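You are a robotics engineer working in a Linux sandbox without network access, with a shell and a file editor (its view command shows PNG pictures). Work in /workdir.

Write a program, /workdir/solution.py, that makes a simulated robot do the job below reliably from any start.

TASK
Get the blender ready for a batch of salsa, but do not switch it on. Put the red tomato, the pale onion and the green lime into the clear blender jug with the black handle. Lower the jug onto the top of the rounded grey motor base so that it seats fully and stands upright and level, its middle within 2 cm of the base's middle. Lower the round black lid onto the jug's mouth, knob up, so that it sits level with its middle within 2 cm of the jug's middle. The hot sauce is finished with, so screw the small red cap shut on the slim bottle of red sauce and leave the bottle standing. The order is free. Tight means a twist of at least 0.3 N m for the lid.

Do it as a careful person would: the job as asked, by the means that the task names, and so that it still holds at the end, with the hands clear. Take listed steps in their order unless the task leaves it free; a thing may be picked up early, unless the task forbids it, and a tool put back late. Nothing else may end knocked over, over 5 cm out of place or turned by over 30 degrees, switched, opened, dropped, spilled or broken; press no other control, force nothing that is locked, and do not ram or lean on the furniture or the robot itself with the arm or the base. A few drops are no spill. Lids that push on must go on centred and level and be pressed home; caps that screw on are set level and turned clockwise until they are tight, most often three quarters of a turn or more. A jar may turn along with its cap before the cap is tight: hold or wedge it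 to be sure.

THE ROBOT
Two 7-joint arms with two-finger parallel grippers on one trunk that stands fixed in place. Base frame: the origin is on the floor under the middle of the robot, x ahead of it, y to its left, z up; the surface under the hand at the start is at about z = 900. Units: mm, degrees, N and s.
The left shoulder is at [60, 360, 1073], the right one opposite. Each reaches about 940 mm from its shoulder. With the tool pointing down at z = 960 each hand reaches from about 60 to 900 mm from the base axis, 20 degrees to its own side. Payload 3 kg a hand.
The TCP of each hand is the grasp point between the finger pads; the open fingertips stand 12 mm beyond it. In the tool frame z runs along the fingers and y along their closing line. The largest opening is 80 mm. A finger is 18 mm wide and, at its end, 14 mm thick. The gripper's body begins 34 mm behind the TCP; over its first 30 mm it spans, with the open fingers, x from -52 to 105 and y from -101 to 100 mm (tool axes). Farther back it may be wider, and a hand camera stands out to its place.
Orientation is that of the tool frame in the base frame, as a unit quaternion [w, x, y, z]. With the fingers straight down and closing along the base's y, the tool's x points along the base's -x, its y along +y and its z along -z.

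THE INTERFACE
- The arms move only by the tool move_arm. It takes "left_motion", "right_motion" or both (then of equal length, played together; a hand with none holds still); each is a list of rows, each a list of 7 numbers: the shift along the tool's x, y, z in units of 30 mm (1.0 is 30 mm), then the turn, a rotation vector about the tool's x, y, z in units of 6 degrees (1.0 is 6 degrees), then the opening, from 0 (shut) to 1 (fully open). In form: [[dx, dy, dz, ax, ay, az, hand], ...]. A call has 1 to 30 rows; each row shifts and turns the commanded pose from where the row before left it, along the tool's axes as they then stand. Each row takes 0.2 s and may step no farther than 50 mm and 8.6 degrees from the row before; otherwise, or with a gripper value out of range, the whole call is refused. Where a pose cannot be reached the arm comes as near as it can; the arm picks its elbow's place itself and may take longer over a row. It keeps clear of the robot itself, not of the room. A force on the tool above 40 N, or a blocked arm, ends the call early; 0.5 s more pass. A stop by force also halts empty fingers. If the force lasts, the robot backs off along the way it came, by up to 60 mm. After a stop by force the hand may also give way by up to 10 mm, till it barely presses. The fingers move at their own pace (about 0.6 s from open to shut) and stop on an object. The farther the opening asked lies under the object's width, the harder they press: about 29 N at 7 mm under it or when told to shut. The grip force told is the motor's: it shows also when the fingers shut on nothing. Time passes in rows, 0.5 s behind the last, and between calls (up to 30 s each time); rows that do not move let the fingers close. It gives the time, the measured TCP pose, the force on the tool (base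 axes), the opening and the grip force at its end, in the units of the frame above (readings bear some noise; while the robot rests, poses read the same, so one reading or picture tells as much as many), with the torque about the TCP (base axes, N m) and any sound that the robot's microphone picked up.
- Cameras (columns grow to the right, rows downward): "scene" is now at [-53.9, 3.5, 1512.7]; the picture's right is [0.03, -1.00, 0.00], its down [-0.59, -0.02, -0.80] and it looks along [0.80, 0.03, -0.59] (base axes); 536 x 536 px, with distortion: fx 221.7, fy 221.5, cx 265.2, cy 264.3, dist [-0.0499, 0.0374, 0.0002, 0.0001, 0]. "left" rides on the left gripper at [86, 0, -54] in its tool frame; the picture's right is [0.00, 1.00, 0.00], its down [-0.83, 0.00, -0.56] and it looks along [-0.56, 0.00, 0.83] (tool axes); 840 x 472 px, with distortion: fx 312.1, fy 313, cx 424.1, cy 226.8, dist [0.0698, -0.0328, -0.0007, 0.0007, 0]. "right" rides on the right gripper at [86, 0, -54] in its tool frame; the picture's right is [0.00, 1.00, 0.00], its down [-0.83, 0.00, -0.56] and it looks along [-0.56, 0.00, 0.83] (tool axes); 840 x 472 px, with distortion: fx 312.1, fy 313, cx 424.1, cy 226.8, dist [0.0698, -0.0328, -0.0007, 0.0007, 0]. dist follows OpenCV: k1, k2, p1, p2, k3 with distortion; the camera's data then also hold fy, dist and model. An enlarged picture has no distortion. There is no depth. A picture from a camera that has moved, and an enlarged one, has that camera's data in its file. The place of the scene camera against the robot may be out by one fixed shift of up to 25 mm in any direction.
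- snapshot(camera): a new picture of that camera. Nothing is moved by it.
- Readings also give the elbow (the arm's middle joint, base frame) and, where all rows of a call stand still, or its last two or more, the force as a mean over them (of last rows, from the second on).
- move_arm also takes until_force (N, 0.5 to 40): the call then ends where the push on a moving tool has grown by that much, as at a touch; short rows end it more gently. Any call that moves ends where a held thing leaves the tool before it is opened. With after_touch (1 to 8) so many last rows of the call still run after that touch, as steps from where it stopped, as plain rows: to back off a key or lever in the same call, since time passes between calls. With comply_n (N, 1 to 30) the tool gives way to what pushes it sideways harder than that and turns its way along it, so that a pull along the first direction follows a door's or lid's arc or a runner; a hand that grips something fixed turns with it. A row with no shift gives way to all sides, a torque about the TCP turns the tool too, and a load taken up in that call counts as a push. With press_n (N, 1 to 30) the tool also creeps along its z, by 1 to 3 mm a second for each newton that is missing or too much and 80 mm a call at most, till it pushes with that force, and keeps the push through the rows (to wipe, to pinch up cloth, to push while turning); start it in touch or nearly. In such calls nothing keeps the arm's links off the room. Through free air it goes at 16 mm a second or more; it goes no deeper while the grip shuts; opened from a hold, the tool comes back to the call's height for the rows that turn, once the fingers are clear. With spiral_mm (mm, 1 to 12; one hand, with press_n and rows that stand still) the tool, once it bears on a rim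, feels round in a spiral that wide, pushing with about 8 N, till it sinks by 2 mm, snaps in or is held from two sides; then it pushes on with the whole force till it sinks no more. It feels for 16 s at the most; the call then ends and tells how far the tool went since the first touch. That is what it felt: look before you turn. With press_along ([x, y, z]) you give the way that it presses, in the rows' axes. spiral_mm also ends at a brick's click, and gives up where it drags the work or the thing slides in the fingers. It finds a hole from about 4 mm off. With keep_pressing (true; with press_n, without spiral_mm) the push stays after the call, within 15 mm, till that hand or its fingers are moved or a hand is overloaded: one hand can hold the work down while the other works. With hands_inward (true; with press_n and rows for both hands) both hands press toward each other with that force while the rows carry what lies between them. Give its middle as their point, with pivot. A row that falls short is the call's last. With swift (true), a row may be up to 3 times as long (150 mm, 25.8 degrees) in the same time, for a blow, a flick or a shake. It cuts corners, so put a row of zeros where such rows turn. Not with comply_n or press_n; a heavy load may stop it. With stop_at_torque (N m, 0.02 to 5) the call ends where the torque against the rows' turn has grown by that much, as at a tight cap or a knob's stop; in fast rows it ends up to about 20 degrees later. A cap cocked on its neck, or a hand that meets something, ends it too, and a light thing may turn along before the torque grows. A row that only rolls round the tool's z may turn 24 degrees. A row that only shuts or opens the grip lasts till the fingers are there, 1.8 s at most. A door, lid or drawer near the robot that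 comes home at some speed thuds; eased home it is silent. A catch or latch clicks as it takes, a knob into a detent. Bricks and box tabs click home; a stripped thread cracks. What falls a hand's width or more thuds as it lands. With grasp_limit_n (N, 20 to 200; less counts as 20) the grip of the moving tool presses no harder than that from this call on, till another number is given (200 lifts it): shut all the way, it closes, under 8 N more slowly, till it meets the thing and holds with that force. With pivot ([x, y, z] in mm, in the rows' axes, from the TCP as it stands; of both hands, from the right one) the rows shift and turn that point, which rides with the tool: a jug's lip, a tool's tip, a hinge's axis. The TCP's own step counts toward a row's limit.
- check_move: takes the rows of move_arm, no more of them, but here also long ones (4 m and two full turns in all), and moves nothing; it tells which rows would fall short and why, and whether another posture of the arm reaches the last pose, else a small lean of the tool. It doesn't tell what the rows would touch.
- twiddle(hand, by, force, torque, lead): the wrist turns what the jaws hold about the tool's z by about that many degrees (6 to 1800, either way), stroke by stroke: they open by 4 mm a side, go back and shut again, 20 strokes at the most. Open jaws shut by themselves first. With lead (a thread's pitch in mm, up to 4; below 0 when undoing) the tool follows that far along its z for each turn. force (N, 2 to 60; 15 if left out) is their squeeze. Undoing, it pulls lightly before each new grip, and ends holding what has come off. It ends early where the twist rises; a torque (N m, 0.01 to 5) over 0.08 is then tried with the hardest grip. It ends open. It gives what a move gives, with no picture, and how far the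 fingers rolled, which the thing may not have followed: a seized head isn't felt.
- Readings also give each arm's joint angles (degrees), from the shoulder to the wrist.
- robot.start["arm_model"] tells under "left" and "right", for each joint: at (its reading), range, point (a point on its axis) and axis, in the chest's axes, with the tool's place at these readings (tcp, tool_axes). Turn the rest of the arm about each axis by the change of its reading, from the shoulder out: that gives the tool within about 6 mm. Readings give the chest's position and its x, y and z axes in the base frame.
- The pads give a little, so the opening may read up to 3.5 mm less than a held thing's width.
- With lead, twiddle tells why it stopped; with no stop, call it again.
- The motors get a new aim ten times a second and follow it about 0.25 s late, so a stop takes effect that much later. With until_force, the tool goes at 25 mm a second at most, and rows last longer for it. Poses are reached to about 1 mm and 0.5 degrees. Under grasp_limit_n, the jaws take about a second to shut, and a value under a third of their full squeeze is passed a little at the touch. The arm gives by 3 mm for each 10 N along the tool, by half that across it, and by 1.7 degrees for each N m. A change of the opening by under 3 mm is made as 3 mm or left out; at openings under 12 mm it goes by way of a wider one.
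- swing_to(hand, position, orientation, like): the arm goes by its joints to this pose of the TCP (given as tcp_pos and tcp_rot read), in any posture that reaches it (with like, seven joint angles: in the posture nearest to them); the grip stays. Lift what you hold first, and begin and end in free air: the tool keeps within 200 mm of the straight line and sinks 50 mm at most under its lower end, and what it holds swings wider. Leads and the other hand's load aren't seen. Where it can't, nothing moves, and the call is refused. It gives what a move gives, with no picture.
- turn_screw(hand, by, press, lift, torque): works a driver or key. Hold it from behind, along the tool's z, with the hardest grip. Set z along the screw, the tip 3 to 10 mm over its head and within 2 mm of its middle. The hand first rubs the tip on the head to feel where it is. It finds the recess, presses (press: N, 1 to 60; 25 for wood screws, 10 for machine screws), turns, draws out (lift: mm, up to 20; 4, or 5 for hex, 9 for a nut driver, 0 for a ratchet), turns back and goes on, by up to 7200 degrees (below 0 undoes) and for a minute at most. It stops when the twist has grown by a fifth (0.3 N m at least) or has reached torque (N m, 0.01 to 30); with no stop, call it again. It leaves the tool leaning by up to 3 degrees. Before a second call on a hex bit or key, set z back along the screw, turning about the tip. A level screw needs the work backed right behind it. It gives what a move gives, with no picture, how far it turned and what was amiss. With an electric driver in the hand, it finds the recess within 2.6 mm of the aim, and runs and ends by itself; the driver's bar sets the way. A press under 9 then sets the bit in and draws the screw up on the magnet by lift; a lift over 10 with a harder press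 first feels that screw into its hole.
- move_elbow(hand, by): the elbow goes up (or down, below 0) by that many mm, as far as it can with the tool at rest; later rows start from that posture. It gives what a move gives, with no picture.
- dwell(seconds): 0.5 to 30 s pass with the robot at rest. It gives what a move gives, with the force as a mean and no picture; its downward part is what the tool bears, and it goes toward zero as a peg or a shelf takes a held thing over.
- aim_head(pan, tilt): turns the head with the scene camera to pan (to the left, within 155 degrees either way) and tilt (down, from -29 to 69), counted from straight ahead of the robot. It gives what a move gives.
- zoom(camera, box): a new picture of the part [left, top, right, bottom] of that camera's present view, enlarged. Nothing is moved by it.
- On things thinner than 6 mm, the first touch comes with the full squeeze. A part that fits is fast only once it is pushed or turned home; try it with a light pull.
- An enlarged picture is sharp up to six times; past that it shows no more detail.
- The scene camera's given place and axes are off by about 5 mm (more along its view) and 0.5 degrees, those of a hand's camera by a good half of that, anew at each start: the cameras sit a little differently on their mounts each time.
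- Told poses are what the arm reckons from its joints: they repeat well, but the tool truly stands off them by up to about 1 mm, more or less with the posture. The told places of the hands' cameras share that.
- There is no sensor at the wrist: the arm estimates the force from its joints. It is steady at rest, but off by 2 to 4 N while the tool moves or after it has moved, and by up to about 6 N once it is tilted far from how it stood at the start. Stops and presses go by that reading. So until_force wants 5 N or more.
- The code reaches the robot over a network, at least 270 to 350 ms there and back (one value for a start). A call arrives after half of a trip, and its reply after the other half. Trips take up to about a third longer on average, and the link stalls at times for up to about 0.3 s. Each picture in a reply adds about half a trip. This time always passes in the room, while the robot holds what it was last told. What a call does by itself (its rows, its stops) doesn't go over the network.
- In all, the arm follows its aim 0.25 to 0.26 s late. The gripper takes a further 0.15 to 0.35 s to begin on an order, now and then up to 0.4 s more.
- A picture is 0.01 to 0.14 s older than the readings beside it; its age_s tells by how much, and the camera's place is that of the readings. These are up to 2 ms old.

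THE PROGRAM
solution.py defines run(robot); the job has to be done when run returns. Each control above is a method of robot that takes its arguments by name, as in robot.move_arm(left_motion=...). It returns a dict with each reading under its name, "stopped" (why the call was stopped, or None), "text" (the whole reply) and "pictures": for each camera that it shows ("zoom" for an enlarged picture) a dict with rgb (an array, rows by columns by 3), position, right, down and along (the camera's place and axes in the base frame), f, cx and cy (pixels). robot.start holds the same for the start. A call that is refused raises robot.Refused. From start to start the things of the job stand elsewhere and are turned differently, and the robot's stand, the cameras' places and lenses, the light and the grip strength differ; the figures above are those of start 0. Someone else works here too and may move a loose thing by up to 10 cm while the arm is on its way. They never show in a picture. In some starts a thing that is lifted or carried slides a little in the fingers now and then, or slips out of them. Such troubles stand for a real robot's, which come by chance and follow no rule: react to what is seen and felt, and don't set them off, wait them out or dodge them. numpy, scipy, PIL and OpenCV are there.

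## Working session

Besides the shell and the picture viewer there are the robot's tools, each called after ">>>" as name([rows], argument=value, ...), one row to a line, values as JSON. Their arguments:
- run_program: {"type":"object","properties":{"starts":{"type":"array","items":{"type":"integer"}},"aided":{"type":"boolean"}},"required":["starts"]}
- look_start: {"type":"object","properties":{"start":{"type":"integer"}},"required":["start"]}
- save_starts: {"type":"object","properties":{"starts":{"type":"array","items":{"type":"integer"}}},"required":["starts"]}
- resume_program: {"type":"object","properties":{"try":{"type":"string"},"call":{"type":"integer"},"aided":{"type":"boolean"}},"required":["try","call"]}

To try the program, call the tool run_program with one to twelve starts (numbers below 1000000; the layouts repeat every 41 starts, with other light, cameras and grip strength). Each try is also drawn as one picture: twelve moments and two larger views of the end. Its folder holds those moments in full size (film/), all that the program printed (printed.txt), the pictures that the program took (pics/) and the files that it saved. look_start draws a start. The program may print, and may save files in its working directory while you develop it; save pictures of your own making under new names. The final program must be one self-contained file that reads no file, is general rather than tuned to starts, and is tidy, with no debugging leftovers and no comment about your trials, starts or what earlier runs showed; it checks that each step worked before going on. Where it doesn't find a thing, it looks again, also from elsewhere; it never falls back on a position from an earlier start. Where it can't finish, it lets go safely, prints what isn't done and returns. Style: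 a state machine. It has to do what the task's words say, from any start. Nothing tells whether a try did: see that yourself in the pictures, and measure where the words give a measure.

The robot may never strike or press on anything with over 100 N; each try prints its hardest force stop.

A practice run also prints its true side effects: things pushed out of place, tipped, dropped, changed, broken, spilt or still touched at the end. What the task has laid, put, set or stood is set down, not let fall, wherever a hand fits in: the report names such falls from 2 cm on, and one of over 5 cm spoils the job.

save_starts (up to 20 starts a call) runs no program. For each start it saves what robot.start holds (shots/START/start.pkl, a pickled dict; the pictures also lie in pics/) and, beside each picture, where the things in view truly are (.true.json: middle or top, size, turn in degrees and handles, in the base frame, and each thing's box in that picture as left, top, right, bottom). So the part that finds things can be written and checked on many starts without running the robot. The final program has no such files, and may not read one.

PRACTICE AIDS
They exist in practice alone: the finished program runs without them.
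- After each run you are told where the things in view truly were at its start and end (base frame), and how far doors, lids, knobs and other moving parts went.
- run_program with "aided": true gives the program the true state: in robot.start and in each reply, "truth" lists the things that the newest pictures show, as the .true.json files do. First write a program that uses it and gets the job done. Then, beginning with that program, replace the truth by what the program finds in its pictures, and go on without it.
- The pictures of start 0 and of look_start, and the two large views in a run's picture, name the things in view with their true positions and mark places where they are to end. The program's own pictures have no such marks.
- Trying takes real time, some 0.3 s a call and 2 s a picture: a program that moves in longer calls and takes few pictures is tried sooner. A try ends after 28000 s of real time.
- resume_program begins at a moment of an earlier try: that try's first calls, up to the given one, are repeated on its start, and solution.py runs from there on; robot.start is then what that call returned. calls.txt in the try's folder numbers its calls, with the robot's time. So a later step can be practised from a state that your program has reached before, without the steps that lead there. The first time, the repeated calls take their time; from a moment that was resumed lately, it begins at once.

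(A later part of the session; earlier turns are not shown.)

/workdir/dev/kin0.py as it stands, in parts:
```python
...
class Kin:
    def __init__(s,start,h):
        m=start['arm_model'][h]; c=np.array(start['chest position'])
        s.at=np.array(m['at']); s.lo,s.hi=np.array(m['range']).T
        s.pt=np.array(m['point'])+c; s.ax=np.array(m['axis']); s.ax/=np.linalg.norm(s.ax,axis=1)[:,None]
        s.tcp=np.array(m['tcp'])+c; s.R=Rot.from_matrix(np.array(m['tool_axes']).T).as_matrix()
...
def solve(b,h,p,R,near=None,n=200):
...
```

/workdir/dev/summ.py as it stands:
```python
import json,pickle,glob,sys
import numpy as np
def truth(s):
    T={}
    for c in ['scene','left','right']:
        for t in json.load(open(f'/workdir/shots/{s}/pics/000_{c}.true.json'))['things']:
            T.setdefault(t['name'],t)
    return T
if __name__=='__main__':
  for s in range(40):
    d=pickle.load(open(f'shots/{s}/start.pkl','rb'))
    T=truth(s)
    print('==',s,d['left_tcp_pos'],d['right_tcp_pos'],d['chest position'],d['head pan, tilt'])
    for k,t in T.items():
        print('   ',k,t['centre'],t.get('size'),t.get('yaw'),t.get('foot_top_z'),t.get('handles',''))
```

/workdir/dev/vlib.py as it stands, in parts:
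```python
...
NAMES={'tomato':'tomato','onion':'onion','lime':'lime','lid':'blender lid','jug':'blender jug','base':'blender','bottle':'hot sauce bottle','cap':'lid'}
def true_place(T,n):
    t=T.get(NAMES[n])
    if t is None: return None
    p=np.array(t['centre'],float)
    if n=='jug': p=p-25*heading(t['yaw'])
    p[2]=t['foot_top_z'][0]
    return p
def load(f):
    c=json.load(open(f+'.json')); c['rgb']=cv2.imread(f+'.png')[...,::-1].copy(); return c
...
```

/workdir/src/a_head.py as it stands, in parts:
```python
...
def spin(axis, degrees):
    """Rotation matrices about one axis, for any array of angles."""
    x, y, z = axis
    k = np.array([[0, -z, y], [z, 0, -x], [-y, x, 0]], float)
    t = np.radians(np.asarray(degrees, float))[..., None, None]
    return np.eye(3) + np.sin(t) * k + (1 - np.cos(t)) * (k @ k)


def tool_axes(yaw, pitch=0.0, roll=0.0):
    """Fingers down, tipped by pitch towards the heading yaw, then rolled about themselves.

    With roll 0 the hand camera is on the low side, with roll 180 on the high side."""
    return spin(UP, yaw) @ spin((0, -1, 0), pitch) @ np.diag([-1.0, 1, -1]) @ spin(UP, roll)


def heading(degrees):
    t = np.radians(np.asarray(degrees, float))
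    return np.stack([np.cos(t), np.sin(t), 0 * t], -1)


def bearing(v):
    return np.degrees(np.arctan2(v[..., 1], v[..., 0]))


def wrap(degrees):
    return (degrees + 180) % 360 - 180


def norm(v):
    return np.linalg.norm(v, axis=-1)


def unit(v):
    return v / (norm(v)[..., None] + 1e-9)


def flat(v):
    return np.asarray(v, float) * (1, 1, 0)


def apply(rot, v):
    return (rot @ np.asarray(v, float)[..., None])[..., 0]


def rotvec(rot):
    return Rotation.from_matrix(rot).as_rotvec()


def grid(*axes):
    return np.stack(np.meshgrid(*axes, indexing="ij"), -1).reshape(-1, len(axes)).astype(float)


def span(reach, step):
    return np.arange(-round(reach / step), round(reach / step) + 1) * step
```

View /workdir/v/a.png

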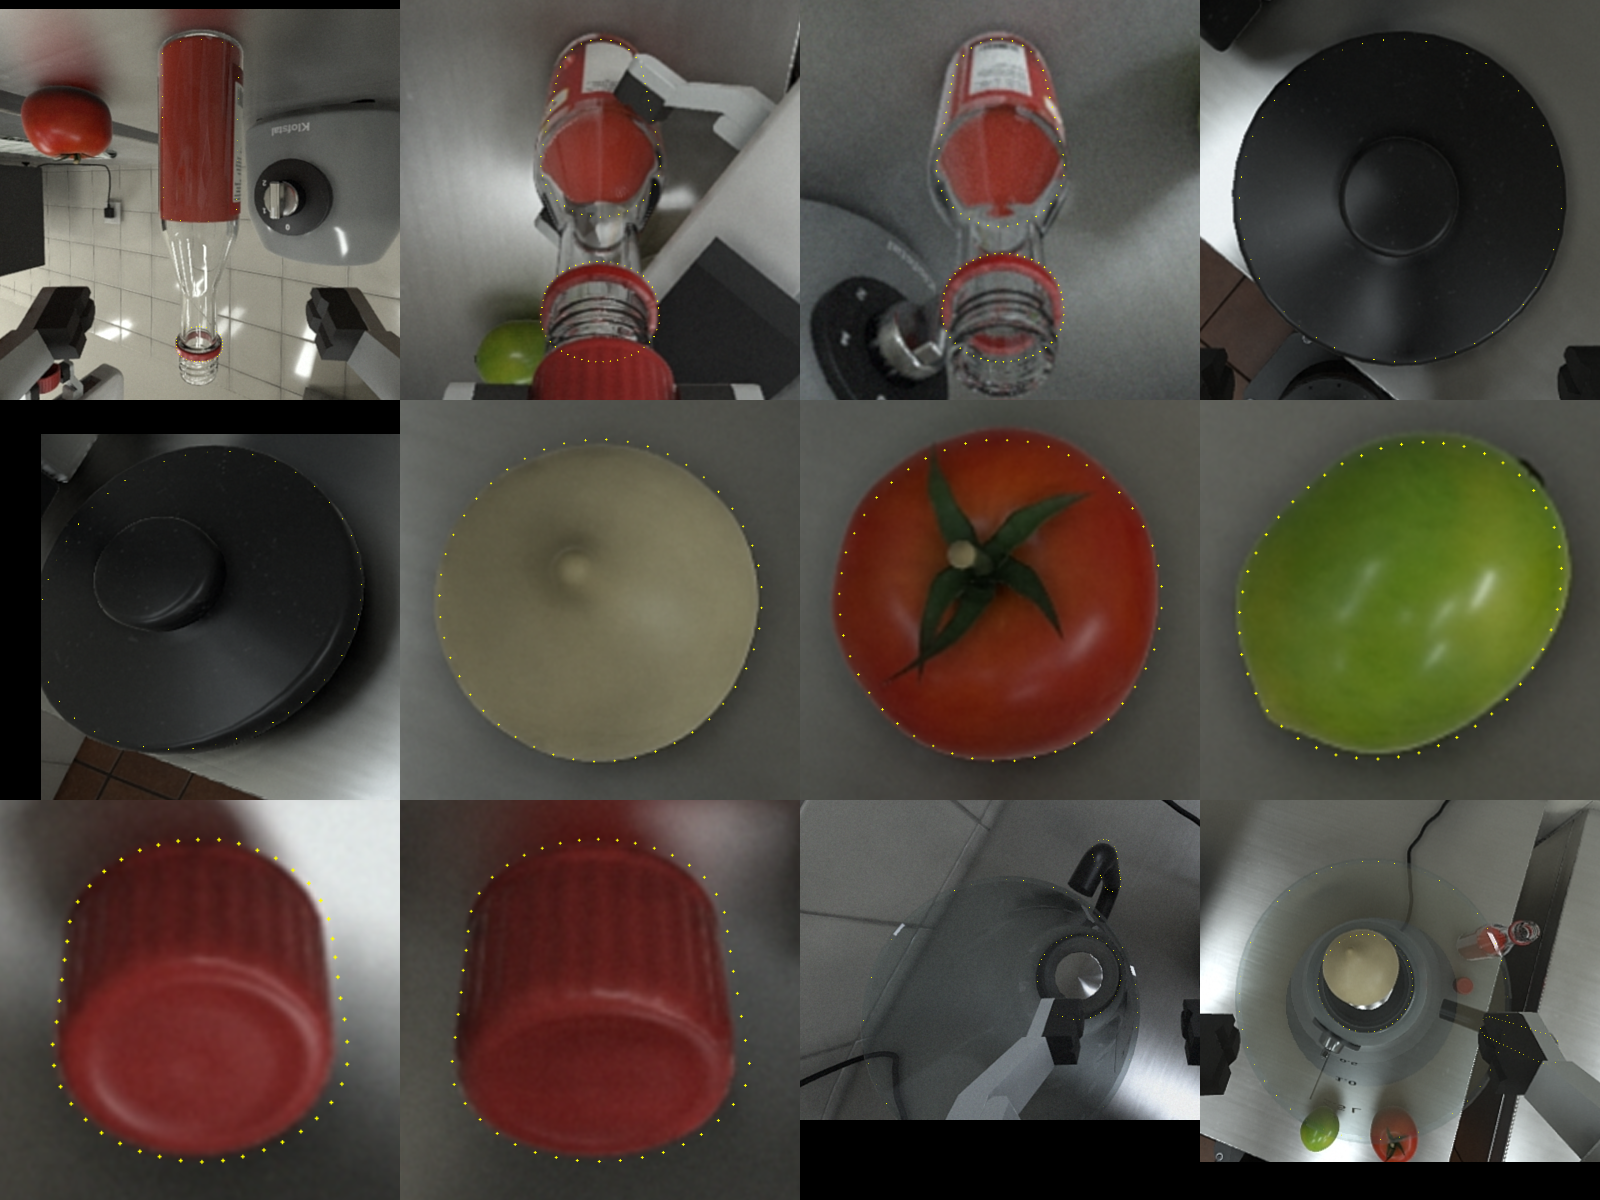

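```bash
cd /workdir; cat > src/c_model.py <<'EOF'


# ---------------------------------------------------------------- the arms and the room

def hand_balls(opening):
    """Balls (x, y, z, radius) in the tool frame that fill the gripper, its camera and the flange."""
    balls = [(-41, 0, -57, 14), (-41, 0, -71, 14), (91, 0, -66, 27), (60, 0, -82, 14),
             (0, 0, -128, 46), (0, 0, -160, 46)]
    for side in (-1, 1):
        balls += [(0, side * (opening / 2 + y), z, r) for y, z, r in ((7, 3.5, 9), (12, -11, 10), (14, -26, 11))]
        balls += [(0, side * 70, -126, 30)]
    balls += [(x, y, -44, 10) for x in (-10, 10) for y in np.linspace(-92, 92, 12)]
    balls += [(0, y, z, r) for z, r in ((-62, 24), (-88, 27)) for y in np.linspace(r - 102, 102 - r, 6)]
    return np.array(balls, float)


class Arm:
    """Kinematics of one arm, for many postures at once."""

    def __init__(self, start, hand):
        model, chest = start["arm_model"][hand], np.array(start["chest axes"], float)
        self.rest = np.array(model["at"], float)
        self.low, self.high = np.array(model["range"], float).T
        self.point = start["chest position"] + np.array(model["point"]) @ chest
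        self.axis = unit(np.array(model["axis"]) @ chest)
        self.tcp = start["chest position"] + np.array(model["tcp"]) @ chest
        self.tool = Rotation.from_matrix((np.array(model["tool_axes"]) @ chest).T).as_matrix()
        self.shoulder = self.point[0]
        p, a, flange = self.point, self.axis, self.tcp - 207 * self.tool[:, 2]
        balls = [(2, p[0] + t * (p[2] - p[0]), 72) for t in (0.3, 0.65, 1)]
        balls += [(3, p[3] + s * a[3], 70) for s in (-40, 40)]
        balls += [(4, p[4] + s * a[4], 66) for s in (310, 230, 160)]
        balls += [(4, p[4] + s * a[4] + t * a[5], r) for s, r in ((85, 56), (0, 60)) for t in (-68, 0, 68)]
        balls += [(5, flange, 54), (5, flange - 42 * self.tool[:, 2], 50), (5, (flange + p[4]) / 2, 58)]
        self.link, self.ball, self.radius = (np.array(column) for column in zip(*balls))

    def frames(self, q):
        rot, shift = np.eye(3), np.zeros(3)
        rots, shifts = [], []
        for j in range(7):
            turn = spin(self.axis[j], q[:, j] - self.rest[j])
            shift = shift + apply(rot, self.point[j] - turn @ self.point[j])
            rot = rot @ turn
            rots.append(rot)
            shifts.append(shift)
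        return np.stack(rots, 1), np.stack(shifts, 1)

    def pose(self, q):
        rot, shift = self.frames(q)
        return rot[:, 6] @ self.tcp + shift[:, 6], rot[:, 6] @ self.tool

    def link_balls(self, q):
        rot, shift = self.frames(q)
        return apply(rot[:, self.link], self.ball) + shift[:, self.link]

    def follow(self, q, place, axes, rounds, free_roll=False):
        """Least joint motion towards the poses; gives the postures and how far they miss."""
        for _ in range(rounds):
            rot, shift = self.frames(q)
            tcp, axis = rot[:, 6] @ self.tcp + shift[:, 6], apply(rot, self.axis)
            lever = tcp[:, None] - apply(rot, self.point) - shift
            jac = np.concatenate([np.cross(axis, lever) / 300, axis], 2)
            miss = np.hstack([(place - tcp) / 300, rotvec(axes @ (rot[:, 6] @ self.tool).swapaxes(1, 2))])
            step = (jac @ np.linalg.solve(jac.swapaxes(1, 2) @ jac + 3e-4 * np.eye(6), miss[..., None]))[..., 0]
            q = q + np.degrees(step) * np.minimum(1, 0.5 / (np.abs(step).max(1, keepdims=True) + 1e-9))
            if free_roll:
                middle = (self.low[6] + self.high[6]) / 2
                q[:, 6] = middle + wrap(q[:, 6] - middle)
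            q = np.clip(q, self.low, self.high)
        return q, 300 * norm(miss)

    def postures(self, place, axes, rng):
        """One posture for each pose, found from a random elbow-up one."""
        q = rng.normal((0, 20, 0, 90, 0, 70, 0), (0, 15, 30, 15, 45, 20, 0), (len(place), 7))
        q[:, 0] = -bearing(place - self.shoulder) - 0.8 * q[:, 2]
        roll = rotvec(self.pose(q)[1].swapaxes(1, 2) @ axes)[:, 2]
        q[:, 6] += np.degrees(roll) * np.sign(self.axis[6] @ self.tool[:, 2])
        return self.follow(q, place, axes, 22, free_roll=True)

    def slack(self, q):
        """Degrees left to the nearest joint limit, or to the stretched elbow."""
        return np.minimum(np.minimum(q - self.low, self.high - q).min(1), q[:, 3] - 27)


# Furniture as boxes in the room's frame: microwave, its dial, its handle, wall, wall cupboard, its handles, oven.
BOXES = np.array([((72, 602, 0), (465, 1102, 1192)), ((56, 625, 0), (78, 700, 1090)),
                  ((22, 722, 0), (78, 772, 1180)), ((645, -2000, 0), (900, 2000, 2500)),
                  ((372, 140, 1492), (900, 1060, 2500)), ((350, 500, 1540), (400, 630, 2500)),
                  ((0, -1500, 0), (900, -640, 1285))], np.float32)

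# Each thing as upright rings about its foot: (offset along its yaw, inner and outer radius, bottom, top).
RINGS = {
    "tomato": [(0, 0, 33, 0, 54)], "lime": [(0, 0, 28, 0, 46)], "onion": [(0, 0, 37, 0, 58), (0, 0, 15, 0, 78)],
    "lid": [(0, 0, 74, 0, 24), (0, 0, 26, 0, 39)], "cap": [(0, 0, 14, 0, 18)],
    "bottle": [(0, 0, 24, 0, 115), (0, 0, 15, 0, 188)],
    "base": [(0, 0, 85, 0, 115), (0, 0, 73, 0, 150), (0, 0, 104, 65, 105)],
    "jug": [(0, 0, 63, 0, 110), (0, 64, 68.5, 60, 205)],
    "handle": [(106, 0, 11, 80, 188), (85, 0, 11, 168, 188), (85, 0, 11, 65, 100)],
}


def circle_of_balls(count, offset, height, radius):
    return [(*(offset * heading(a))[:2], height, radius) for a in np.arange(count) * 360 / count]


# Each thing as balls about its foot, for when it is carried.
LOADS = {
    "tomato": [(0, 0, 27, 33)], "lime": [(0, 0, 25, 28)], "onion": [(0, 0, 35, 38)], "cap": [(0, 0, 12, 14)],
    "lid": circle_of_balls(16, 63, 11, 11) + circle_of_balls(6, 30, 14, 14),
    "bottle": circle_of_balls(5, 14, 10, 10) + [(0, 0, h, 25) for h in (35, 65, 95, 125)],
    "jug": circle_of_balls(10, 40, 12, 12) + circle_of_balls(8, 38, 52, 25)
           + [(0, 0, h, 68) for h in (100, 135, 170)] + [(106, 0, h, 13) for h in (90, 115, 140, 175)],
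}


class World:
    """Where the room and the things are believed to be."""

    def __init__(self):
        self.origin, self.turn = np.zeros(3), 0.0
        self.place, self.yaw = {}, {}

    def to_room(self, points):
        return (points - self.origin) @ spin(UP, self.turn)

    def from_room(self, points):
        return points @ spin(UP, -self.turn) + self.origin

    def on_counter(self, points, margin=0):
        x, y = np.moveaxis(self.to_room(points)[..., :2], -1, 0)
        beside = (y < 606 - margin) | (x < 76 - margin)
        return (x > margin) & (x < 680 - margin) & (y > margin) & (y < 800) & beside

    def rings(self, skip=()):
        """The things as rings (x, y, inner and outer radius, bottom, top), and the post of the head."""
        rings = [(-54, 0, 0, 90, 0, 1600)]
        for name, parts in RINGS.items():
            owner = "jug" if name == "handle" else name
            if owner in self.place and name not in skip:
                foot, ahead = self.place[owner], heading(self.yaw[owner])
                rings += [(*(foot + d * ahead)[:2], r0, r1, foot[2] + h0, foot[2] + h1)
                          for d, r0, r1, h0, h1 in parts]
        return rings

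    def clearance(self, centres, radii, rings, others=None):
        """Least gap, for each row of balls, to the room, the rings and other balls; 60 counts as far."""
        points = centres.reshape(-1, 3).astype(np.float32)
        radius = np.broadcast_to(radii, centres.shape[:2]).ravel().astype(np.float32)
        gap = np.minimum(4 * (points[:, 2] - radius - COUNTER), 60)
        room = self.to_room(points).astype(np.float32).T
        x, y, z = np.ascontiguousarray(points.T)
        reach = radius + 60
        for low, high in BOXES:
            out = [np.maximum(np.maximum(low[i] - room[i], room[i] - high[i]), 0) for i in range(3)]
            gap = np.minimum(gap, np.sqrt(out[0] ** 2 + out[1] ** 2 + out[2] ** 2) - radius)
        for cx, cy, r0, r1, z0, z1 in rings:
            near = np.flatnonzero((z - reach < z1) & (np.abs(y - cy) < reach + r1))
            rho = np.hypot(x[near] - cx, y[near] - cy)
            out = np.hypot(np.maximum(np.maximum(r0 - rho, rho - r1), 0),
                           np.maximum(np.maximum(z0 - z[near], z[near] - z1), 0))
            gap[near] = np.minimum(gap[near], out - radius[near])
        if others is not None:
            low, high = others[:, :3].min(0) - 130, others[:, :3].max(0) + 130
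            near = np.flatnonzero(((points > low - radius[:, None]) & (points < high + radius[:, None])).all(1))
            for ball in others.astype(np.float32):
                gap[near] = np.minimum(gap[near], norm(points[near] - ball[:3]) - ball[3] - radius[near])
        return gap.reshape(centres.shape[:2]).min(1)
EOF
cat > src/d_plan.py <<'EOF'


# ---------------------------------------------------------------- planning

JUG_HEIGHT, BASE_HEIGHT, LID_PLUG, NECK_HEIGHT = 205, 150, 12, 183
APPROACH, LIFT, HOVER = 90, 22, 24

# For each thing: opening on the way in, the leans of the tool that suit it, the best lean, the cost per degree off it.
GRIPS = {
    "tomato": (80, (-30, -15, 0, 15, 30, 45), 15, 0.1), "lime": (76, (-30, -15, 0, 15, 30, 45), 15, 0.1),
    "onion": (80, (-30, 0, 15, 30, 40, 50), 40, 0.6), "lid": (78, (-20, 0, 12, 25, 35, 43, 50), 12, 0.3),
    "cap": (52, (-25, -12, 0, 12, 25, 40), 0, 0.4), "bottle": (56, (-25, 0, 15, 30, 45, 60), 0, 0.15),
    "jug": (40, (-20, -10, 0, 10, 20, 30, 38, 45), 0, 0.8),
}


class Batch(dict):
    """Equally long arrays that describe candidate motions, one row each."""

    __getattr__ = dict.__getitem__

    def take(self, index):
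        return Batch({key: value[index] for key, value in self.items()})

    def best(self, count, rng=None):
        """The cheapest possible rows; with rng, a varied choice among the cheap ones."""
        cost = self.cost if rng is None else self.cost + rng.exponential(12, len(self.cost))
        order = np.argsort(cost)[:count]
        return self.take(order[np.isfinite(cost[order])])

    def times(self, count):
        return self.take(np.repeat(np.arange(len(self.cost)), count))


def penalty(value, least, enough, weight):
    return np.where(value < least, np.inf, weight * np.maximum(enough - value, 0))


def between(start, end, count):
    """Poses along the straight line and the shortest turn from one pose to another."""
    turn = rotvec(end[1] @ np.swapaxes(start[1], -1, -2))
    return [(start[0] + t * (end[0] - start[0]), Rotation.from_rotvec(t * turn).as_matrix() @ start[1])
            for t in np.arange(1, count + 1) / count]


def steps(start, end, shift, turn):
    angle = np.degrees(norm(rotvec(end[1] @ np.swapaxes(start[1], -1, -2))))
    return int(np.ceil(max(np.max(norm(end[0] - start[0])) / shift, np.max(angle) / turn, 1)))


def grasps(name, yaw_of_thing):
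    """Ways to take a thing: tool axes, the TCP's offset from the thing's foot, and a cost."""
    _, leans, best_lean, weight = GRIPS[name]
    yaw, lean, side = grid(np.arange(0, 360, 10), leans, (-1, 1) if name == "jug" else (0,)).T
    axes, tilt = tool_axes(yaw, lean, 180), np.radians(np.abs(lean))
    tip = 12 * np.cos(tilt) + 9 * np.sin(tilt)
    cost = weight * np.abs(lean - best_lean)
    short, height = 0 * yaw, 0 * yaw
    if name == "jug":
        height += JUG_HEIGHT - 27 + 0.33 * np.abs(lean)
        from_handle = np.abs(wrap(bearing(side[:, None] * axes[:, :, 1]) - yaw_of_thing))
        cost += penalty(from_handle, 35, 60, 0.3)
    elif name == "onion":
        height, short = height + 32, np.maximum(5, 46 * np.cos(tilt) - 32)
    elif name == "lime":
        height += 23
        cost += 0.5 * np.maximum(np.abs(wrap(2 * (yaw - yaw_of_thing))) / 2 - 15, 0)
    else:
        height += {"tomato": 27, "lid": 26.5 + tip, "cap": 3.5 + tip, "bottle": 169}[name]
        short += 2 * (name == "tomato")
    offset = height[:, None] * UP - short[:, None] * axes[:, :, 2] + 66.5 * side[:, None] * axes[:, :, 1]
    return Batch(axes=axes, offset=offset, lean=lean, cost=cost)


def load_in_tool(name, yaw_of_thing, axes, offset):
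    """The balls of a held thing, in the tool frame of each grasp."""
    balls = np.array(LOADS[name], float)
    centres = (balls[:, :3] @ spin(UP, yaw_of_thing).T - offset[:, None]) @ axes
    return np.concatenate([centres, np.broadcast_to(balls[:, 3:], centres.shape[:2] + (1,))], -1)


def held(name):
    return (name, "handle") if name == "jug" else (name,)


class Planner:
    """Tries many candidate motions of one arm on the model and keeps the best."""

    def __init__(self, world, arm, other_arm, other_posture, rng):
        self.world, self.arm, self.rng = world, arm, rng
        q = other_posture[None]
        place, axes = other_arm.pose(q)
        gripper = np.array([(0, y, z, 45) for y in (-60, 0, 60) for z in (-25, -95)]
                           + [(91, 0, -66, 30), (0, 0, -150, 50)], float)
        gripper[:, :3] = place + gripper[:, :3] @ axes[0].T
        self.others = np.vstack([np.c_[other_arm.link_balls(q)[0], other_arm.radius], gripper]) + (0, 0, 0, 10)
        self.extra_rings = []

    def tool_gap(self, place, axes, opening, skip=(), load=None):
        balls = np.broadcast_to(hand_balls(opening), (len(place),) + hand_balls(opening).shape)
        if load is not None:
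            balls = np.concatenate([balls, load], 1)
        centres = place[:, None] + balls[..., :3] @ axes.swapaxes(1, 2)
        return self.world.clearance(centres, balls[..., 3], self.world.rings(skip), self.others)

    def arm_gap(self, q, skip=()):
        rings = self.world.rings(skip) + self.extra_rings
        return self.world.clearance(self.arm.link_balls(q), self.arm.radius, rings, self.others)

    def posture_cost(self, q, miss, skip=()):
        return (penalty(-miss, -3, -3, 0) + penalty(self.arm.slack(q), 4, 18, 1.5)
                + penalty(self.arm_gap(q, skip), 0, 30, 0.8))

    def with_postures(self, batch, place, axes, tries, skip=()):
        """The batch with several postures for the pose of each row."""
        batch = batch.times(tries)
        if len(batch.cost):
            q, miss = self.arm.postures(np.repeat(place, tries, 0), np.repeat(axes, tries, 0), self.rng)
            odd = 0.08 * np.abs(q[:, 2]) + 0.04 * np.abs(q[:, 4])
            batch.update(q=q, cost=batch.cost + self.posture_cost(q, miss, skip) + odd)
        return batch

    def trace(self, q, poses, opening, skip=(), load=None):
        """Follows straight moves through the poses; gives the last postures and the worst cost on the way."""
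        q, worst = q.copy(), np.zeros(len(q))
        for start, end in zip(poses, poses[1:]):
            for place, axes in between(start, end, steps(start, end, 35, 12)):
                live = np.flatnonzero(np.isfinite(worst))
                if len(live):
                    q[live], miss = self.arm.follow(q[live], place[live], axes[live], 3)
                    gap = self.tool_gap(place[live], axes[live], opening, skip, None if load is None else load[live])
                    cost = self.posture_cost(q[live], miss, skip) + penalty(gap, 3, 22, 1.5)
                    worst[live] = np.maximum(worst[live], cost)
        return q, worst

    def approaches(self, batch, opening, skip, tries=3, count=400):
        """Of poses to arrive at along the tool's axis, those that can be done; q_before is where that begins."""
        batch = batch.take(norm(batch.place - 207 * batch.axes[:, :, 2] - self.arm.shoulder) < 800)
        if len(batch.cost):
            batch["cost"] = batch.cost + penalty(self.tool_gap(batch.place, batch.axes, opening, skip), 3, 15, 1)
            batch = batch.best(count)
        batch = self.with_postures(batch, batch.place, batch.axes, tries, skip).best(count, self.rng)
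        if len(batch.cost):
            before = batch.place - APPROACH * batch.axes[:, :, 2]
            q, cost = self.trace(batch.q, [(batch.place, batch.axes), (before, batch.axes)], opening, skip)
            batch.update(q_before=q, cost=batch.cost + cost)
        return batch.best(count)

    def carries(self, name, batch, goals, count=240):
        """Paths for a thing, from grasps (q, place, axes, offset, lean) to goals for its foot (foot, cost)."""
        opening, skip = GRIPS[name][0], held(name)
        batch = Batch(batch, load=load_in_tool(name, self.world.yaw[name], batch.axes, batch.offset))
        batch = batch.times(max(12, 1500 // len(batch.cost)))
        size = len(batch.cost)
        goal = goals.take(self.rng.integers(len(goals.cost), size=size))
        turn = bearing(goal.foot - self.arm.shoulder) - bearing(batch.place - self.arm.shoulder)
        turn = np.clip(turn * self.rng.random(size) + self.rng.normal(0, 40, size), -150, 150)
        twist = spin(UP, turn)
        end_axes, end = twist @ batch.axes, goal.foot + apply(twist, batch.offset)
        if name in FRUITS:
            end_axes = tool_axes(bearing(-np.cross(UP, end_axes[:, :, 1])), goal.lean, 180)
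            end = goal.foot + apply(end_axes @ batch.axes.swapaxes(1, 2), batch.offset - 27 * UP) + 27 * UP
        gap = self.tool_gap(end, end_axes, opening, skip)
        cost = batch.cost + goal.cost + 0.05 * np.abs(turn) + penalty(gap, 3, 10, 1.5)
        batch.update(end=end, end_axes=end_axes, foot=goal.foot, turn=turn, cost=cost)
        batch = batch.best(size)
        if len(batch.cost):
            q, miss = self.arm.follow(batch.q, batch.end + HOVER * UP, batch.end_axes, 14)
            batch["cost"] = batch.cost + self.posture_cost(q, miss, skip)
            batch = batch.best(count // 6, self.rng)
        if len(batch.cost):
            batch = self._route(batch.times(count // len(batch.cost)), name)
        return batch

    def _route(self, batch, name):
        opening, skip, size = GRIPS[name][0], held(name), len(batch.cost)
        lifted, hover = batch.place + LIFT * UP, batch.end + HOVER * UP
        rise = self.rng.choice([0, 0, 25, 50, 90, 150, 220], size)
        level = np.maximum(lifted[:, 2], hover[:, 2]) + rise
        corners = []
        for point in (lifted, hover):
            back = self.rng.choice([0, 0, 50, 110, 190], size)[:, None] * unit(flat(self.arm.shoulder - point))
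            corners.append(flat(point) + back + level[:, None] * UP)
        corners[1][:, 2] -= self.rng.choice([0, 1], size) * rise * (hover[:, 2] > lifted[:, 2] + 100)
        path = np.stack([lifted, *corners, hover], 1)
        poses = [(path[:, i], batch.axes if i < 2 else batch.end_axes) for i in range(4)]
        q, _ = self.arm.follow(batch.q, lifted, batch.axes, 3)
        q, carrying = self.trace(q, poses, opening, skip, batch.load)
        away = batch.end - 60 * batch.end_axes[:, :, 2]
        q_away, leaving = self.trace(q, [(p, batch.end_axes) for p in (hover, batch.end, away)], opening, skip)
        length = norm(np.diff(path, axis=1)).sum(1)
        batch.update(path=path, q_end=q, cost=batch.cost + carrying + 0.3 * leaving + 0.02 * length + 0.05 * rise)
        return batch.best(5)

    def transfer(self, name, goals, leans=None):
        """The best way to take a thing from where it is to one of the goals, or None."""
        batch = grasps(name, self.world.yaw[name])
        if leans is not None:
            batch = batch.take(np.isin(batch.lean, leans))
        batch["place"] = self.world.place[name] + batch.offset
        batch = self.approaches(batch, GRIPS[name][0], (name,))
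        if len(batch.cost):
            batch = self.carries(name, batch.best(125, self.rng), goals)
        return batch.take(0) if len(batch.cost) else None

    def holds(self, foot):
        """Ways to hold the standing bottle from the side, under a hand that turns above it."""
        yaw, lean = grid(bearing(foot - self.arm.shoulder) + span(100, 10), (60, 64)).T
        batch = Batch(axes=tool_axes(yaw, lean), place=foot + 87 * UP - 5 * heading(yaw), cost=0 * yaw)
        self.extra_rings = [(foot[0], foot[1], 0, 105, foot[2] + 218, foot[2] + 330)]
        batch = self.approaches(batch, 72, ("bottle", "cap"), tries=6)
        self.extra_rings = []
        return batch

    def free_path(self, q_from, q_to, q_rest):
        """Postures to pass through, in free air, from one posture to another; None if none is found."""
        nodes = [q_from[None], q_to[None], q_rest[None]]
        for q in (q_from, q_to):
            place, axes = self.arm.pose(q[None])
            rise, back = grid((0, 80, 180, 320), (0, 120, 260)).T
            place = place + rise[:, None] * UP + back[:, None] * unit(flat(self.arm.shoulder - place))
            nodes.append(self.arm.follow(np.tile(q, (len(place), 1)), place, axes, 12)[0][1:])
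        nodes = np.vstack(nodes)
        mixed = nodes[self.rng.integers(len(nodes), size=(2, 60))].mean(0) + self.rng.normal(0, 15, (60, 7))
        nodes = np.vstack([nodes, np.clip(mixed, self.arm.low + 5, self.arm.high - 5)])
        gaps = self.body_gap(nodes)
        keep = (gaps > 28) | (np.arange(len(nodes)) < 2)
        nodes, gaps = nodes[keep], gaps[keep]
        length = norm((nodes[:, None] - nodes) * (1, 1, 1, 1, 0.6, 0.6, 0.3)) + 15
        checked = set()
        for _ in range(300):
            previous = dijkstra(length, indices=1, return_predecessors=True)[1]
            if previous[0] < 0:
                break
            route = [0]
            while route[-1] != 1:
                route.append(previous[route[-1]])
            for a, b in zip(route, route[1:]):
                if (a, b) not in checked:
                    line = np.linspace(nodes[a], nodes[b], int(length[a, b] / 3))
                    from_ends = norm(self.arm.pose(line)[0][:, None] - self.arm.pose(line[[0, -1]])[0])
                    wanted = np.minimum((gaps[[a, b]] - 3 + 0.15 * from_ends).min(1), 25)
                    if (self.body_gap(line) < wanted).any():
                        length[a, b] = length[b, a] = 0
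                        break
                    checked.add((a, b))
            else:
                return nodes[route]
        return None

    def body_gap(self, q):
        return np.minimum(self.tool_gap(*self.arm.pose(q), 80), self.arm_gap(q))

    def viewpoint(self, target, eyes, q_now):
        """A posture and pose from which the hand camera, at one of the eyes, looks at the target; or None."""
        eye = np.repeat(eyes, 12, 0)
        along = unit(target - eye)
        right = unit(np.cross(along, heading(np.tile(np.arange(0, 360, 30), len(eyes)))))
        camera = np.stack([right, np.cross(along, right), along], 1)
        axes = camera.swapaxes(1, 2) @ CAMERA_AXES
        place = eye - axes @ CAMERA_PLACE
        cost = penalty(self.tool_gap(place, axes, 80), 25, 45, 1) + 25 * (1 + axes[:, 2, 2])
        batch = Batch(place=place, axes=axes, cost=cost).best(150)
        batch = self.with_postures(batch, batch.place, batch.axes, 2).best(300)
        if len(batch.cost):
            batch["cost"] = batch.cost + 0.1 * norm((batch.q - q_now) * (1, 1, 1, 1, 0.6, 0.6, 0.3))
            return batch.best(1).take(0)
        return None


CAMERA_PLACE = np.array([86.0, 0, -54])
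CAMERA_AXES = np.array([(0, 1, 0), (-0.8266, 0, -0.5628), (-0.5628, 0, 0.8266)])
EOF
cat > dev/ptest.py <<'EOF'
exec(open('/workdir/dev/vlib.py').read())
for f in ('c_model','d_plan'): exec(compile(open(f'/workdir/src/{f}.py').read(),f,'exec'))
rooms=pickle.load(open('/workdir/dev/rooms.pkl','rb'))
def setup(s):
    d=pickle.load(open(f'/workdir/shots/{s}/start.pkl','rb')); T=truth(s); w=World(); w.origin,w.turn=rooms[s]
    if 'microwave time dial' in T: w.origin=flat(np.array(T['microwave time dial']['centre'])-(67,661,0)); w.turn=0
    for n in SHAPES:
        p=true_place(T,n); w.place[n]=p if p is not None else w.from_room(np.array([334,49,900.])); w.yaw[n]=T.get(NAMES[n],{}).get('yaw',0)
    arms={h:Arm(d,h) for h in HANDS}; rng=np.random.default_rng(0); rest={}
    for h,sg in zip(HANDS,(1,-1)):
        rest[h]=arms[h].follow(np.array([[0,-25,0,100,0,105,0.]]),np.array([[340,sg*430,1390.]]),tool_axes([0]),20)[0][0]
    P={h:Planner(w,arms[h],arms[o],rest[o],rng) for h,o in zip(HANDS,HANDS[::-1])}
    return d,w,P,rest
def show(n,P,goals,**k):
    out=n[:3]+':'
    for h in HANDS:
        p=P[h].transfer(n,goals,**k); out+=f' {h[0]}'+('--' if p is None else f'{p.cost:.0f}/{p.lean:.0f}')
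    return out+' | '
if __name__=='__main__':
  for s in map(int,sys.argv[1:]):
    d,w,P,rest=setup(s); t0=time.time(); out=f'{s:2d} '
    one=lambda p:Batch(foot=np.array([p]),cost=np.zeros(1))
    out+=show('cap',P,one(w.place['cap']),leans=(0,))
    top=w.place['base']+150*UP
    out+=show('jug',P,one(top))
    w.place['jug']=top
    lean,dz=grid((0,15,30,45,55),(-14,-6,2,10,18)).T
    for f in FRUITS:
        out+=show(f,P,Batch(foot=top+(205-27+dz)[:,None]*UP,lean=lean,cost=dz*.8+lean*.1)); del w.place[f]
    out+=show('lid',P,one(top+193*UP))
    print(out,round(time.time()-t0),flush=True)
EOF
export OMP_NUM_THREADS=1 OPENBLAS_NUM_THREADS=1; time python3 dev/ptest.py 0 18
```

```text
 0 cap: l-- r-- | jug: l32/20 r49/38 | oni: l45/15 r60/30 | lim: l39/-15 r-- | tom: l43/-30 r-- | lid: l43/35 r-- |  13
18 cap: l-- r-- | jug: l-- r99/38 | oni: l87/0 r132/30 | lim: l-- r-- | tom: l88/0 r-- | lid: l-- r-- |  8
real	0m22.732s
user	0m22.199s
sys	0m0.348s
```

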